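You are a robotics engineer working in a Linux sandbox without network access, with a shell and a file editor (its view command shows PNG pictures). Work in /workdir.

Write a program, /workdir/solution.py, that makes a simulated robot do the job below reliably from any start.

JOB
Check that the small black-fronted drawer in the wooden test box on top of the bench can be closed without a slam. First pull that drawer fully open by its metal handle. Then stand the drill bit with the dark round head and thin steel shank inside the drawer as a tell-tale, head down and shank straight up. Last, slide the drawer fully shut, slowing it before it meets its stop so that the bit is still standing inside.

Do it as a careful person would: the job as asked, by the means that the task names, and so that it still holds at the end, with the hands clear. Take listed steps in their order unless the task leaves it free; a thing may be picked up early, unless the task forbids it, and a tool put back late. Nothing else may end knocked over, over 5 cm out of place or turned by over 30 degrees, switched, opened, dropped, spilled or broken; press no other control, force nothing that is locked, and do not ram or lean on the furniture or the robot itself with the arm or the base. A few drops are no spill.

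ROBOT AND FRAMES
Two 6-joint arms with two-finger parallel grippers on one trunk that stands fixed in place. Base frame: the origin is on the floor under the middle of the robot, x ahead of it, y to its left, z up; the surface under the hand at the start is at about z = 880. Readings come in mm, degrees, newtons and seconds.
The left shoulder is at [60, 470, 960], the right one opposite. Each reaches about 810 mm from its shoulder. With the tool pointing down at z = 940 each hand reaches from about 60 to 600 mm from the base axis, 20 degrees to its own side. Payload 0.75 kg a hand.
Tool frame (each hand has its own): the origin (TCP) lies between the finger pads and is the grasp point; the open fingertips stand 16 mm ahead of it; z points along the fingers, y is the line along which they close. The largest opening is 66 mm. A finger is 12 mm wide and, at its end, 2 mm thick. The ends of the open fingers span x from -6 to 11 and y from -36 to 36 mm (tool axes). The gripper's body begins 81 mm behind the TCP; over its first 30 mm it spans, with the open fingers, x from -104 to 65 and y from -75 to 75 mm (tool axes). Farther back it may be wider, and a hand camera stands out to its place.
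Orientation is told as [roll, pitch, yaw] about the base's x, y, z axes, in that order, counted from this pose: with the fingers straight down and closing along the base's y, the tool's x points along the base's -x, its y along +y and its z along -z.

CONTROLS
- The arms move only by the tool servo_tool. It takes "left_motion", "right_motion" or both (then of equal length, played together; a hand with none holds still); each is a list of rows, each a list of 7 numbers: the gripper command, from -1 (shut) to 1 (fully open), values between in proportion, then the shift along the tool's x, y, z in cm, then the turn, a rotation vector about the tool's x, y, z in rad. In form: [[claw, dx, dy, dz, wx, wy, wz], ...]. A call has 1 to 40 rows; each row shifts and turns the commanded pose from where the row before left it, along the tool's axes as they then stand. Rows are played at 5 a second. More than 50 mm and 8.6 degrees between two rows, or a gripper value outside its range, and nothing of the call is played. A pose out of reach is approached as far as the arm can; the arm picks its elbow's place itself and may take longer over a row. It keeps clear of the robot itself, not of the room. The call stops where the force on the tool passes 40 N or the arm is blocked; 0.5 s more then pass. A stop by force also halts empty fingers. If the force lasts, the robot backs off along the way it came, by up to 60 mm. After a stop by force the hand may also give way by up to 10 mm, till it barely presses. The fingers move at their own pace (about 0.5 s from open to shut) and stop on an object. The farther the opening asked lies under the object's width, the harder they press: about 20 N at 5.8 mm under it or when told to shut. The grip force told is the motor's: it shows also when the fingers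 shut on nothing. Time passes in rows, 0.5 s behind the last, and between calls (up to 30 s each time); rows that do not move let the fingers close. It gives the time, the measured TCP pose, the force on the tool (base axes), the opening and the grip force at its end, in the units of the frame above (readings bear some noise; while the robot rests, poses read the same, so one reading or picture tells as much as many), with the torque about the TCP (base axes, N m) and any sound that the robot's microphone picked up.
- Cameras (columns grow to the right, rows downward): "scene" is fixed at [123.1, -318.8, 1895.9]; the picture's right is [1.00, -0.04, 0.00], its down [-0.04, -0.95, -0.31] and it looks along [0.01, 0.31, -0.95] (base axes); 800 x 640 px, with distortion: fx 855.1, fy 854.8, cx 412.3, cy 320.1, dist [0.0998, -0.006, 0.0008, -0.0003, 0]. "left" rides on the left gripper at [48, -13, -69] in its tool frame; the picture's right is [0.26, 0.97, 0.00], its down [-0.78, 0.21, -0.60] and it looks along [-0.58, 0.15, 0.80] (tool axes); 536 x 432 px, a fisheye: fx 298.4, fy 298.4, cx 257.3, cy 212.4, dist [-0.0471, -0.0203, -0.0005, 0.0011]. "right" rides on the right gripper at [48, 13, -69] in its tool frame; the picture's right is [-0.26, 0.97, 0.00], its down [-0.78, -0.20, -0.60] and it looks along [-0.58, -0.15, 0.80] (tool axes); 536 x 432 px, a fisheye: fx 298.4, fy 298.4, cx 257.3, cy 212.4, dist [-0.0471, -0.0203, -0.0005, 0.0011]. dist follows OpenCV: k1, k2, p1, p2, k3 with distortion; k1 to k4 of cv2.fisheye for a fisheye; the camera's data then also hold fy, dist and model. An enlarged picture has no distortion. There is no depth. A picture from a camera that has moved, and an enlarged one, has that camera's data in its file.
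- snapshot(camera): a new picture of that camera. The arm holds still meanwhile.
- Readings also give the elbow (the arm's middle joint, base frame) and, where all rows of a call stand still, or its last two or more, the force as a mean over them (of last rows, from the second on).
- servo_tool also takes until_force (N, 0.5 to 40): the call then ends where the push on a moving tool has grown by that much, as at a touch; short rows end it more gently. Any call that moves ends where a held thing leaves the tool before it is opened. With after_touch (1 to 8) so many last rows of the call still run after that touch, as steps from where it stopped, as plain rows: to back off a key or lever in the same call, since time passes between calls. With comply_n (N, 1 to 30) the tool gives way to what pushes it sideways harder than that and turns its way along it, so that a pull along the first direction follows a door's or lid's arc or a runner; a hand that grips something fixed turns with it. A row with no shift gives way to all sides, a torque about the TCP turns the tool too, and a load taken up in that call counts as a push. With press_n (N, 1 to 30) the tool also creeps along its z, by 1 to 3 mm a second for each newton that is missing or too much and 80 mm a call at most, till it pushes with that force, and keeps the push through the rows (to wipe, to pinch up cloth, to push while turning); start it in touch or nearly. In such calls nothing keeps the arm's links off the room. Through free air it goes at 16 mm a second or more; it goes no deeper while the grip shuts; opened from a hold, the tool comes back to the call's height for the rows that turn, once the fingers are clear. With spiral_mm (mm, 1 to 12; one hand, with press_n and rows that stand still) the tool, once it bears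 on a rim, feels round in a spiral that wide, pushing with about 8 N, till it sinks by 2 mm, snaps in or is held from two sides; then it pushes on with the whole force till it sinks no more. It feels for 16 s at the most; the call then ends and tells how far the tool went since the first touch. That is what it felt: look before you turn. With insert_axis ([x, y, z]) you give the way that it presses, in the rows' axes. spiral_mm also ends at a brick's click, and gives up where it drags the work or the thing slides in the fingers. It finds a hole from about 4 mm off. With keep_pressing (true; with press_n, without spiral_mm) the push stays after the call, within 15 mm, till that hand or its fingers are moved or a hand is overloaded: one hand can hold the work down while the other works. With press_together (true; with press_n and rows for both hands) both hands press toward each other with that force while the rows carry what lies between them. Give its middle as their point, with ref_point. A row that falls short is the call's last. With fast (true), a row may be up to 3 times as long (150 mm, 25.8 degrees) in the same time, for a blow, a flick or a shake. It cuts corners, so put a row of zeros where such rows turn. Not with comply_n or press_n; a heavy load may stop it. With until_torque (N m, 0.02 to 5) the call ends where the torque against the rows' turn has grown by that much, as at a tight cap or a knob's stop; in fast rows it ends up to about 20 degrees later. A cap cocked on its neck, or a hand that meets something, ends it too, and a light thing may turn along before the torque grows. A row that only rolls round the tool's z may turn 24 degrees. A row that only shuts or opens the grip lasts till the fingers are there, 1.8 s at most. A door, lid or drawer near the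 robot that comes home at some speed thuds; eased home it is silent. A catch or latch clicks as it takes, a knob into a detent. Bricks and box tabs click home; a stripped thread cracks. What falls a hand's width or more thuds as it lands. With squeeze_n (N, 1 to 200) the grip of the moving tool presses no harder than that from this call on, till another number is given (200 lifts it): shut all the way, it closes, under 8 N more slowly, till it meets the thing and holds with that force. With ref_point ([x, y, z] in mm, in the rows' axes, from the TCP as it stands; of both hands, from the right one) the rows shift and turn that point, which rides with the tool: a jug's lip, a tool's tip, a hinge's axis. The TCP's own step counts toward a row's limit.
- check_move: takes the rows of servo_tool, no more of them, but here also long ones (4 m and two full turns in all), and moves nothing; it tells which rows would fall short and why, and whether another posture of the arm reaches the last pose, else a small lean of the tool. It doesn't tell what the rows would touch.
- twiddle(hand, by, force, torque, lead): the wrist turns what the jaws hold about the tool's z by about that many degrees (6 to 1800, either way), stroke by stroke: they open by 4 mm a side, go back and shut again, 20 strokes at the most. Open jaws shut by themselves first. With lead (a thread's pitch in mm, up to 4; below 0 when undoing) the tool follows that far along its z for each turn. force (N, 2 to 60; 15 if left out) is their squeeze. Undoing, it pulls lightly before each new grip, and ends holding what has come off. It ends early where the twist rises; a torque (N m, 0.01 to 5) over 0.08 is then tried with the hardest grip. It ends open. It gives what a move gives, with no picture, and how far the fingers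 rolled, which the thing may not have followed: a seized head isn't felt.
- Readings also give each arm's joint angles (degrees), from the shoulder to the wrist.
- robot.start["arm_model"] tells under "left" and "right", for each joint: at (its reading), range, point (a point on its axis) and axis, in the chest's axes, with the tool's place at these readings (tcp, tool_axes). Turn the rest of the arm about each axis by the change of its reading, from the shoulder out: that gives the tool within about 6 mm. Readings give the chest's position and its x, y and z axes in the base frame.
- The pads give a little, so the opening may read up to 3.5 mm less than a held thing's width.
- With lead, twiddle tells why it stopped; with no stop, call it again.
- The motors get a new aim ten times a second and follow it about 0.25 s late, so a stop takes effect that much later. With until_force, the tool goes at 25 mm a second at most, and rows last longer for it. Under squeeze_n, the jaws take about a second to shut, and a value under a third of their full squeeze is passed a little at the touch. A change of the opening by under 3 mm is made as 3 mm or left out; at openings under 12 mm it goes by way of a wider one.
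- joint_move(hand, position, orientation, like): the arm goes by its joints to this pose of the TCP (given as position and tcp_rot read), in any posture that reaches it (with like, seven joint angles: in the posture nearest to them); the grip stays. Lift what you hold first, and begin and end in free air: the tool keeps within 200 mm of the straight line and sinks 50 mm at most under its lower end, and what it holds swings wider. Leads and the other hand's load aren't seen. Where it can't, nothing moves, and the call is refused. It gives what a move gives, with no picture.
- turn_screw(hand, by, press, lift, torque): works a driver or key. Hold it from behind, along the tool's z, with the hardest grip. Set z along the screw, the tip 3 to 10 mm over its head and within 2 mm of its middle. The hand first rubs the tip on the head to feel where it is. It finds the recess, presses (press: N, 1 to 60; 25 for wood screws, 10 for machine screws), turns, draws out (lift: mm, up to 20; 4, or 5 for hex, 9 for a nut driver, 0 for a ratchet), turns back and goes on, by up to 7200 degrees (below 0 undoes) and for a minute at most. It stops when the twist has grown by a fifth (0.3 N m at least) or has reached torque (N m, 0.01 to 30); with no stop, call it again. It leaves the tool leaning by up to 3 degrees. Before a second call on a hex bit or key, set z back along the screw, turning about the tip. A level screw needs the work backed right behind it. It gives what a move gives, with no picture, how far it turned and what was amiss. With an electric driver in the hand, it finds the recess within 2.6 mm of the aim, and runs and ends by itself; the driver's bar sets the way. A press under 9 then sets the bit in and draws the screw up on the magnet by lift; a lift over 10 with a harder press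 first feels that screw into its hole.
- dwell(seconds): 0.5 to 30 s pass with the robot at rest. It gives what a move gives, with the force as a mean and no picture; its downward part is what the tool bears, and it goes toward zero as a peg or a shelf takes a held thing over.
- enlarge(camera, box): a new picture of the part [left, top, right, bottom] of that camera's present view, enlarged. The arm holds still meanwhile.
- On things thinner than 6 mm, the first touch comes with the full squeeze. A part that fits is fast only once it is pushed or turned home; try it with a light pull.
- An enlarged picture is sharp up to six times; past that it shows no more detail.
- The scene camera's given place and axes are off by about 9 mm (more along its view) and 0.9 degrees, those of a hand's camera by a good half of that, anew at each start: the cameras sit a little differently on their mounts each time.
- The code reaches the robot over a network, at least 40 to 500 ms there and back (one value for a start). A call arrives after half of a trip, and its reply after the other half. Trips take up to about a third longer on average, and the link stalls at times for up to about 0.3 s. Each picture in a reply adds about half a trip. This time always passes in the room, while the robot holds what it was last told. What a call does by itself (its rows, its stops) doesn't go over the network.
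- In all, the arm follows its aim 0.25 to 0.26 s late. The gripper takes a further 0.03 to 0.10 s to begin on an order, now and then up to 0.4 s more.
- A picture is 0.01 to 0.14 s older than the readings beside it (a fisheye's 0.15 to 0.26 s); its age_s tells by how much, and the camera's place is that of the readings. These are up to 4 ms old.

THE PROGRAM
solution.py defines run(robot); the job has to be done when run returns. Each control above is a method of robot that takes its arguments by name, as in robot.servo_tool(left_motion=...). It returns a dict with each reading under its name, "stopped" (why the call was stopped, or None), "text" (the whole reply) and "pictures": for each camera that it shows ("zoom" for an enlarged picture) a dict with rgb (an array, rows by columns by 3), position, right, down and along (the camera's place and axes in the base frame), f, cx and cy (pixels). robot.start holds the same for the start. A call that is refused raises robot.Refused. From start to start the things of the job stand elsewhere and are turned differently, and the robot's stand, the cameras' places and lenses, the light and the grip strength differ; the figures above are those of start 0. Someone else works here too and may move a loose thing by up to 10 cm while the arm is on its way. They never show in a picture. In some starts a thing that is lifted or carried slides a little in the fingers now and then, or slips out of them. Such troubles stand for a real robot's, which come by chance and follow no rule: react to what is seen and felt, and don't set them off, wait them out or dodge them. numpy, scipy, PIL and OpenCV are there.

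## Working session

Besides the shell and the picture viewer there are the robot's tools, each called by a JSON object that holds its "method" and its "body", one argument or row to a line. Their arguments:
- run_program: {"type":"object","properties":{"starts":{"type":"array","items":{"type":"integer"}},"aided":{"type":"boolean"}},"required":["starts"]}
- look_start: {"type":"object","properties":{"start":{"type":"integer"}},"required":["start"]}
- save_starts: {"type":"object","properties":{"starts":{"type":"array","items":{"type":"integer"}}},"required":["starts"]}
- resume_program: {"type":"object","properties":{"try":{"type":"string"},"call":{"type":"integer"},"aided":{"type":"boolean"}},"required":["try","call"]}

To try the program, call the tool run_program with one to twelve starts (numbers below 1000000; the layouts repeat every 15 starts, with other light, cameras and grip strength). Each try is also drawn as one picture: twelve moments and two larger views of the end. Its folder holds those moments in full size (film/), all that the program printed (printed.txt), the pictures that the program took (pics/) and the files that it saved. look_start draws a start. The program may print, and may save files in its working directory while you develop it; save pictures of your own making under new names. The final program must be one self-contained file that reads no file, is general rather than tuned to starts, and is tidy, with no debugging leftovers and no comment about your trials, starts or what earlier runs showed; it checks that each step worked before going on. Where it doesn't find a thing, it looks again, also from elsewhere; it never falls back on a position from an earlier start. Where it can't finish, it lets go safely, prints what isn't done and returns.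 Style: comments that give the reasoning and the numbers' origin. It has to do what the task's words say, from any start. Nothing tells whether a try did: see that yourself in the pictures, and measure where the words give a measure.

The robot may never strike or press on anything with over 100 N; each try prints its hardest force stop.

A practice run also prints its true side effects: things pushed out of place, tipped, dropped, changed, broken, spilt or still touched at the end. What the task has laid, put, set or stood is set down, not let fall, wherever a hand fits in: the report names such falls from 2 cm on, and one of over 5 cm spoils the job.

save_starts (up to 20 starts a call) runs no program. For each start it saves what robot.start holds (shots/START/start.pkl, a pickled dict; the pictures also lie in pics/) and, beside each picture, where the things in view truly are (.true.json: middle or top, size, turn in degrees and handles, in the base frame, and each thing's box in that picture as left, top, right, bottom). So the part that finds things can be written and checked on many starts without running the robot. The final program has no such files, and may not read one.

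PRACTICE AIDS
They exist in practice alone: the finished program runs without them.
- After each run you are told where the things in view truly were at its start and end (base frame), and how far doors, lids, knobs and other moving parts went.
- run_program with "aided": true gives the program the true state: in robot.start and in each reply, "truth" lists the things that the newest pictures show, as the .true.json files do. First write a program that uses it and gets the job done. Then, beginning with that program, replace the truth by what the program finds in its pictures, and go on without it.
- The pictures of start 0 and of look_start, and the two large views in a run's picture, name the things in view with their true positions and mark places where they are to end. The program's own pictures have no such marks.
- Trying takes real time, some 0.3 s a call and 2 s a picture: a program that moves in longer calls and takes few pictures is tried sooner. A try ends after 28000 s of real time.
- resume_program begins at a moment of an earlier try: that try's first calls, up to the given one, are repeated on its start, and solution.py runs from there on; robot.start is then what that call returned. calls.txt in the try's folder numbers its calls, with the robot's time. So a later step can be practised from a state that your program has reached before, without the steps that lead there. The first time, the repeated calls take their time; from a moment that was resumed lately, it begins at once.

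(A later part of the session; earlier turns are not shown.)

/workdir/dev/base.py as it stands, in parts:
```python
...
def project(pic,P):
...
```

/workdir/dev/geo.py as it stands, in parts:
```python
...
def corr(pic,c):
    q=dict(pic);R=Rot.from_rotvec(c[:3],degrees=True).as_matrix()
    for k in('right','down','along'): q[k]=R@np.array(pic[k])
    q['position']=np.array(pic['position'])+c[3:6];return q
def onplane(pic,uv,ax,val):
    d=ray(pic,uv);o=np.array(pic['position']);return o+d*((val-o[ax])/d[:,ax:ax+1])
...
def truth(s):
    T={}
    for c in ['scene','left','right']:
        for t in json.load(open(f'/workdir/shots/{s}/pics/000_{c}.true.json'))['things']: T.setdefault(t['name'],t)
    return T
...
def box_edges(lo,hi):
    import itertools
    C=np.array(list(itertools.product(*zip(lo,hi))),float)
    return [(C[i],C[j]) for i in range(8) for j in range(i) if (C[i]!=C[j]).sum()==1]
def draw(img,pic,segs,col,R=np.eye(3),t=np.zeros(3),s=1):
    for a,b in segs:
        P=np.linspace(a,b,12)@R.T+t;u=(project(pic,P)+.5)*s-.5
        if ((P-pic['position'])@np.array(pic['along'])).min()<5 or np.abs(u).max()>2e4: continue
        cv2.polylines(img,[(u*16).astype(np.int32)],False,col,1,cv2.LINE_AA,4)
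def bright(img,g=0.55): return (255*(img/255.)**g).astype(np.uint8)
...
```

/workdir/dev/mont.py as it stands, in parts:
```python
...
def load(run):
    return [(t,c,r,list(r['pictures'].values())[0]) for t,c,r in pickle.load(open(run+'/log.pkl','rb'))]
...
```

View /workdir/view/a.png

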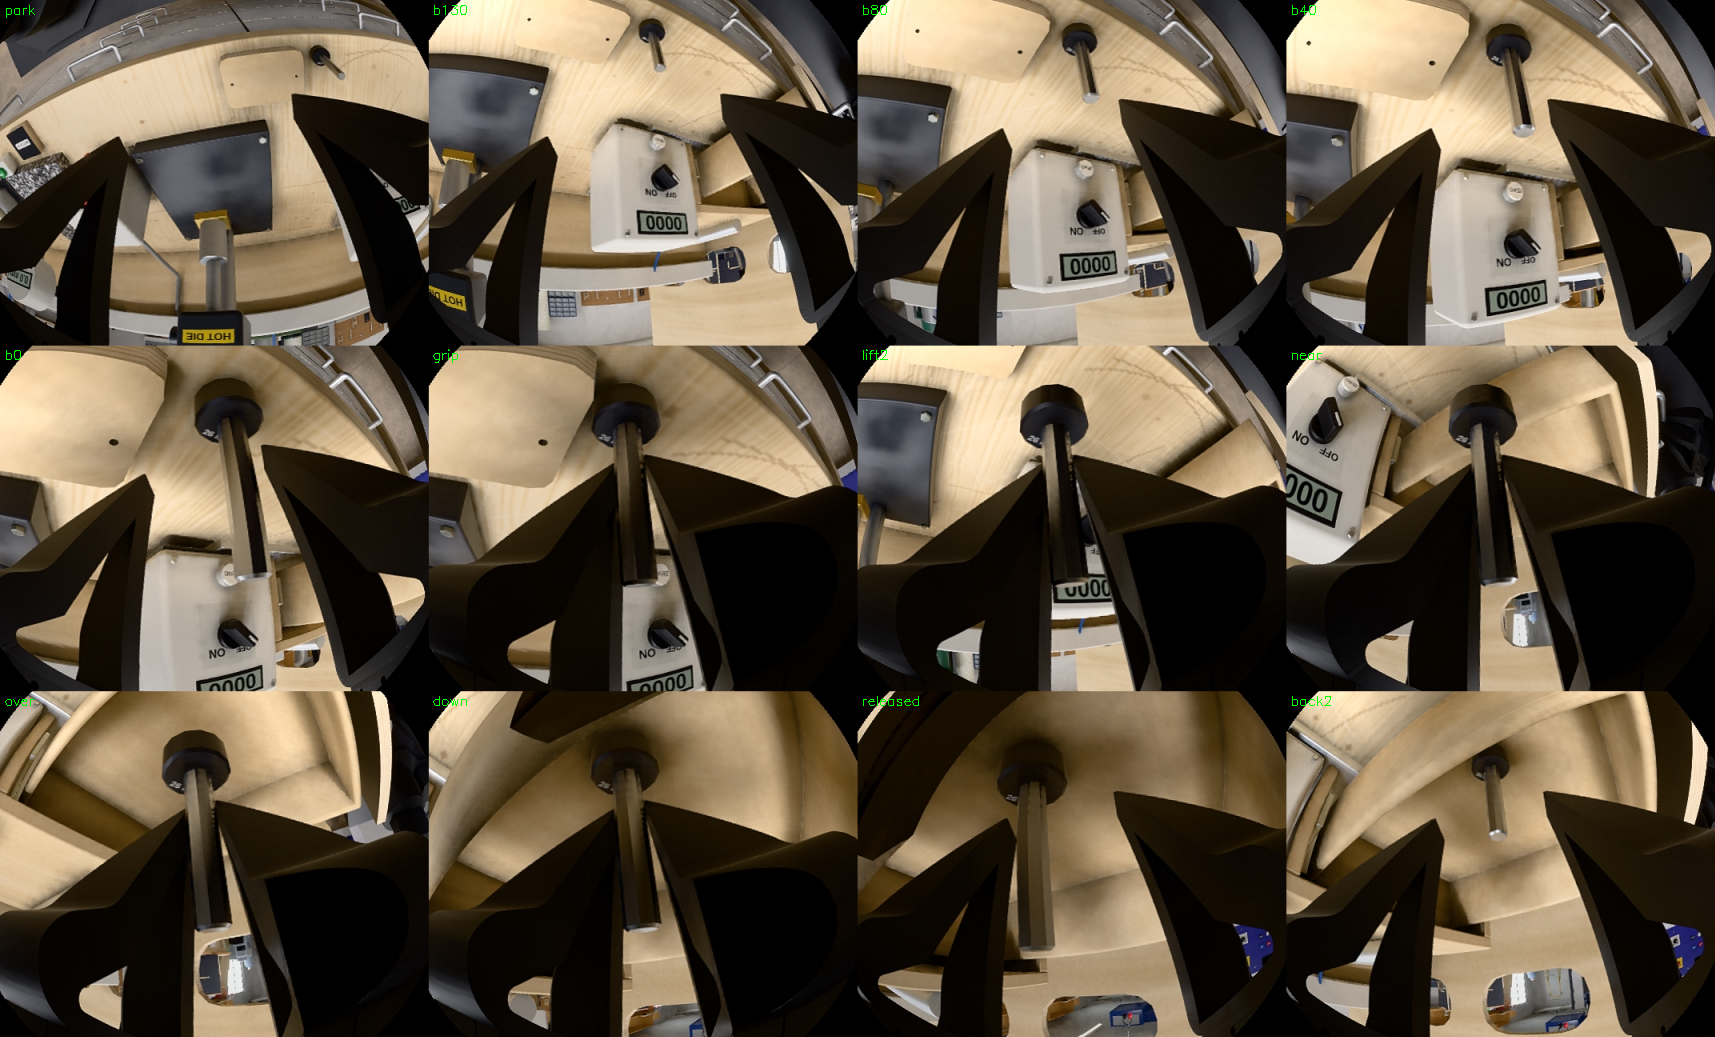

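```bash
cd /workdir; cat > /tmp/a.py <<'E'
import sys; sys.path.insert(0,'/workdir/dev')
from geo import *
L=load('runs/004_start7')
d={(c,t):p for t,c,r,p in L}
print([k for k in d][:30])
p=d['scene','zopen']; print(p['rgb'].shape,p['position'])
a=bright(p['rgb'],.7); b=bright(d['right','away']['rgb'],.7)
b=cv2.resize(b,None,fx=a.shape[0]/b.shape[0],fy=a.shape[0]/b.shape[0],interpolation=cv2.INTER_CUBIC)
cv2.imwrite('view/a.png',np.hstack([a,b])[...,::-1])
E
python3 /tmp/a.py; cat runs/004_start7/calls.txt | head -40
```

```text
[('right', 'park'), ('left', 'look0'), ('scene', 'clear'), ('scene', 'zbox'), ('scene', 'zhandle'), ('scene', 'zbit'), ('left', 'look'), ('left', 'pre150'), ('left', 'pre80'), ('left', 'pre40'), ('left', 'at'), ('left', 'grip'), ('left', 'open'), ('scene', 'open'), ('scene', 'zopen'), ('right', 'b130'), ('right', 'b80'), ('scene', 'zhand'), ('right', 'b40'), ('right', 'b0'), ('right', 'grip'), ('right', 'lift'), ('right', 'lift2'), ('right', 'near'), ('right', 'over'), ('scene', 'zover'), ('right', 'down'), ('right', 'dn0'), ('right', 'dn1'), ('right', 'dn2')]
(640, 800, 3) [-607.8  724.7 1545.9]
1 2.5 s servo_tool
2 2.8 s snapshot
3 4.9 s servo_tool
4 5.2 s snapshot
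5 5.6 s snapshot
6 6.0 s enlarge
7 6.4 s enlarge
8 6.9 s enlarge
9 11.0 s servo_tool
10 11.3 s snapshot
11 13.0 s servo_tool
12 13.3 s snapshot
13 14.8 s servo_tool
14 15.1 s snapshot
15 16.8 s servo_tool
16 17.1 s snapshot
17 19.2 s servo_tool
18 20.4 s servo_tool
19 20.7 s snapshot
20 22.0 s servo_tool
21 22.3 s snapshot
22 27.2 s servo_tool
23 30.4 s servo_tool
24 30.7 s snapshot
25 32.2 s servo_tool
26 32.5 s snapshot
27 32.9 s enlarge
28 35.5 s servo_tool
29 35.7 s snapshot
30 37.3 s servo_tool
31 37.5 s snapshot
32 38.0 s enlarge
33 39.9 s servo_tool
34 40.2 s snapshot
35 42.3 s servo_tool
36 43.5 s servo_tool
37 44.5 s servo_tool
38 44.8 s snapshot
39 46.8 s servo_tool
40 47.1 s snapshot
```

View /workdir/view/a.png

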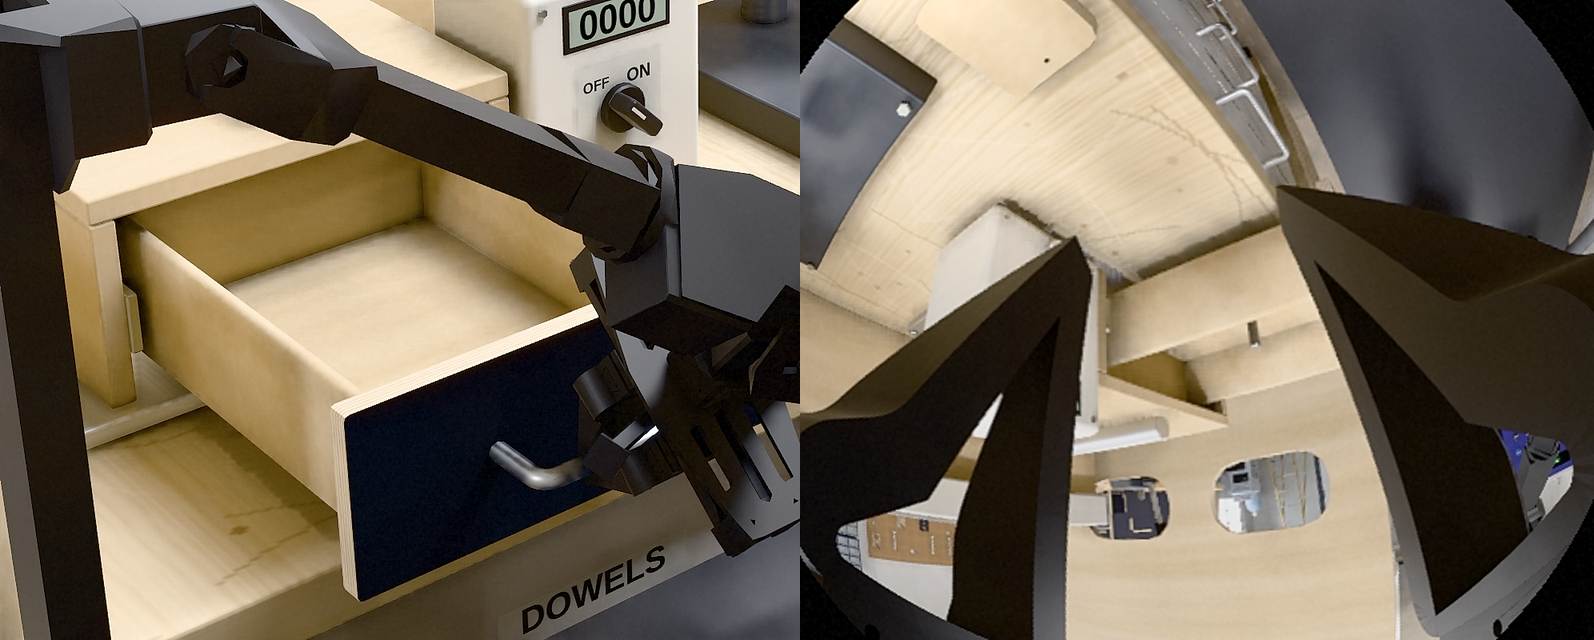

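```bash
cd /workdir; cat > /tmp/a.py <<'E'
import sys; sys.path.insert(0,'/workdir/dev')
from geo import *
L=load('runs/004_start7')
d={(c,t):p for t,c,r,p in L}
c=np.load('dev/c7.npy')
p=corr(d['scene','zopen'],c); H=np.array([148,160,948.])
np.set_printoptions(suppress=True,precision=1)
print('panel corners', project(p,H+[[44,125,49.5],[34,125,49.5],[34,125,-50]]))
for name,uv in dict(outer_a=(128,218),outer_b=(340,400),inner_a=(145,222),inner_b=(358,395),botl_a=(143,352),botl_b=(338,515)).items():
    print(name,[ (onplane(p,[uv],2,948+z)[0]-H) for z in ((30,35,40,45) if 'bot' not in name else (-35,-40,-45))])
print('floor corner',onplane(p,[(424,217),(586,305),(228,287)],2,919)-H)
print('back top right',[onplane(p,[(420,155)],2,948+z)[0]-H for z in (30,35,40)])
img=cv2.resize(bright(p['rgb'],.8),None,fx=2,fy=2,interpolation=cv2.INTER_CUBIC)
draw(img,p,box_edges([34,-125,-50],[44,125,49.5]),(255,0,0),t=H,s=2)
draw(img,p,box_edges([44,87,-41],[300,99,38]),(0,160,0),t=H,s=2)
draw(img,p,box_edges([44,-99,-41],[300,-87,38]),(0,0,255),t=H,s=2)
cv2.imwrite('view/a.png',img[200:1240,60:1300,::-1])
E
python3 /tmp/a.py
```

```text
panel corners [[327.2 406.9]
 [338.9 416.1]
 [353.4 601.5]]
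outer_a [array([306.5,  93.2,  30. ]), array([297.1,  97.3,  35. ]), array([287.7, 101.4,  40. ]), array([278.3, 105.5,  45. ])]
outer_b [array([ 74.3, 101.9,  30. ]), array([ 66.9, 105.9,  35. ]), array([ 59.6, 109.9,  40. ]), array([ 52.2, 114. ,  45. ])]
inner_a [array([296.5,  88.4,  30. ]), array([287.2,  92.5,  35. ]), array([277.9,  96.6,  40. ]), array([268.6, 100.7,  45. ])]
inner_b [array([72.9, 93.1, 30. ]), array([65.5, 97.2, 35. ]), array([ 58.2, 101.3,  40. ]), array([ 50.9, 105.4,  45. ])]
botl_a [array([278.3, 106. , -35. ]), array([286.5, 102.4, -40. ]), array([294.7,  98.9, -45. ])]
botl_b [array([ 79.5, 104.8, -35. ]), array([ 86.2, 101.3, -40. ]), array([ 92.8,  97.7, -45. ])]
floor corner [[ 309.7  -91.5  -29. ]
 [ 163.1 -102.5  -29. ]
 [ 304.7   40.5  -29. ]]
back top right [array([276.1, -70.8,  30. ]), array([267. , -65.2,  35. ]), array([257.8, -59.7,  40. ])]
```

View /workdir/view/a.png

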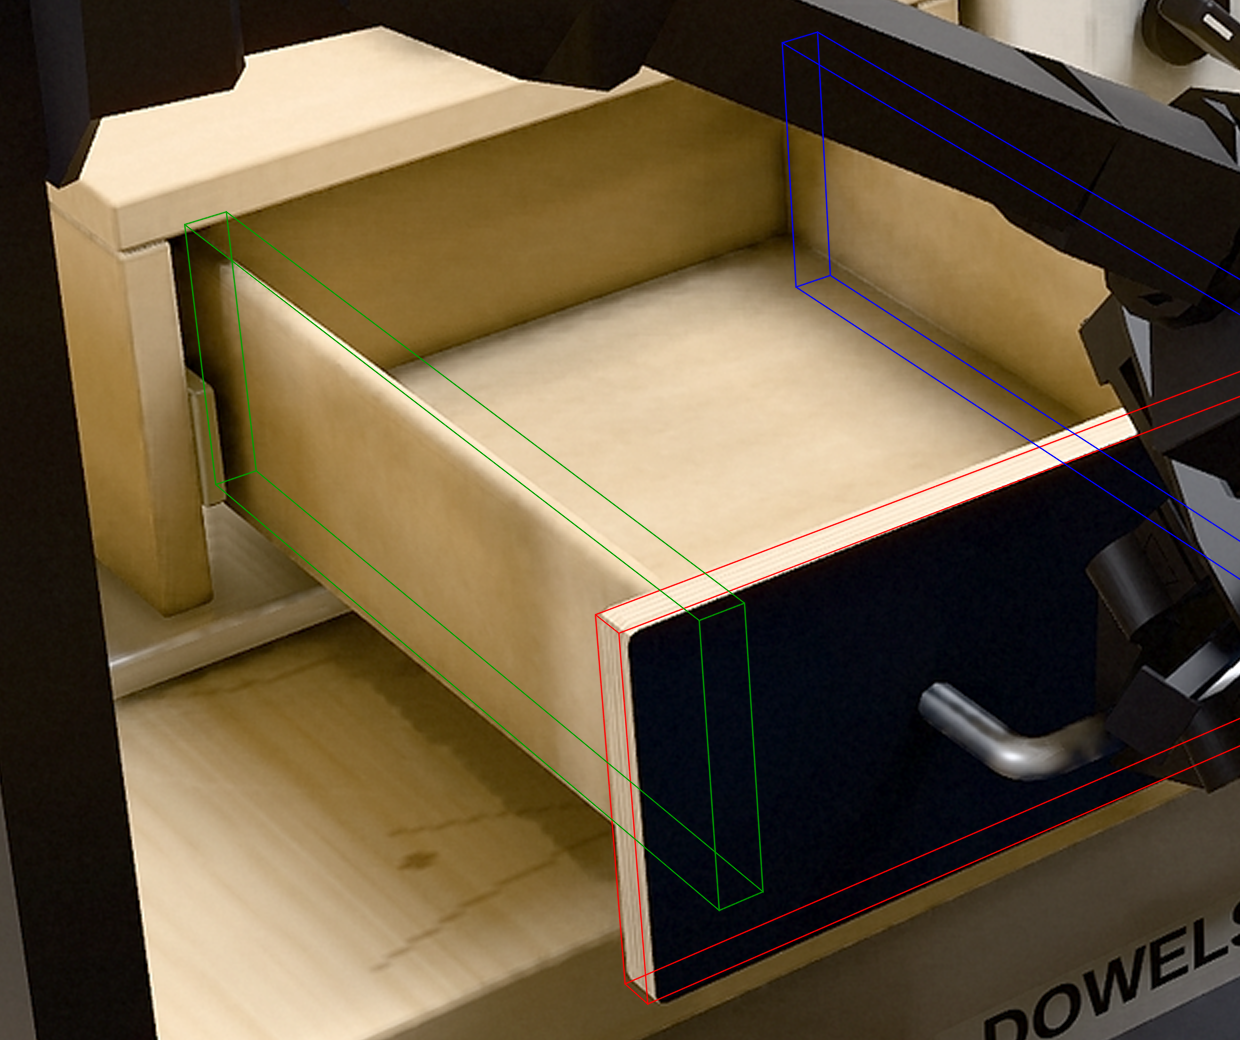

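```bash
cd /workdir; cat > /tmp/a.py <<'E'
import sys; sys.path.insert(0,'/workdir/dev')
from geo import *
import collections
print(collections.Counter(n for s in range(60) for n in truth(s)))
print(truth(7)['26 mm cup bit'])
L=load('runs/004_start7')
d={(c,t):p for t,c,r,p in L}
a=bright(d['scene','zbit']['rgb'],.55)[80:560,250:550]
b=cv2.resize(bright(d['right','b0']['rgb'],.5)[20:320,190:380],None,fx=1.6,fy=1.6,interpolation=cv2.INTER_CUBIC)
c=cv2.resize(bright(d['right','b40']['rgb'],.5)[10:190,220:340],None,fx=2.666,fy=2.666,interpolation=cv2.INTER_CUBIC)
e=cv2.resize(bright(d['right','park']['rgb'],.5)[30:126,370:450],None,fx=5,fy=5,interpolation=cv2.INTER_CUBIC)
cv2.imwrite('view/a.png',np.hstack([a,b,c,e])[...,::-1])
p=d['scene','zbit'];print(p['f'],np.array(p['position'])-[267,-131,880],np.linalg.norm(np.array(p['position'])-[267,-131,880]))
E
python3 /tmp/a.py
```

```text
Counter({'test drawer': 60, '26 mm cup bit': 60, 'runner tester switch': 60, 'runner tester zero button': 60, 'branding press ram': 55, 'dowels drawer': 54, 'blank plaque': 52, 'grooved carcass': 51, 'die heater switch': 22, 'branding press lever': 18, 'white divider': 15, 'cable hole sample': 13, 'mortised block': 13, 'cable sleeve': 6, 'tenon test piece': 5, 'crimping press lever': 3, 'terminals drawer': 3, 'white locker flap': 1, 'test drawer tray': 1})
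{'name': '26 mm cup bit', 'centre': [267.0, -131.0, 914.0], 'size': [26.0, 26.0, 69.0], 'yaw': 87.0, 'tilt': 0, 'foot_top_z': [880.0, 949.0], 'box': [460, 324, 477, 367]}
7928.5 [-874.8  855.7  665.9] 1393.1691713499836
```

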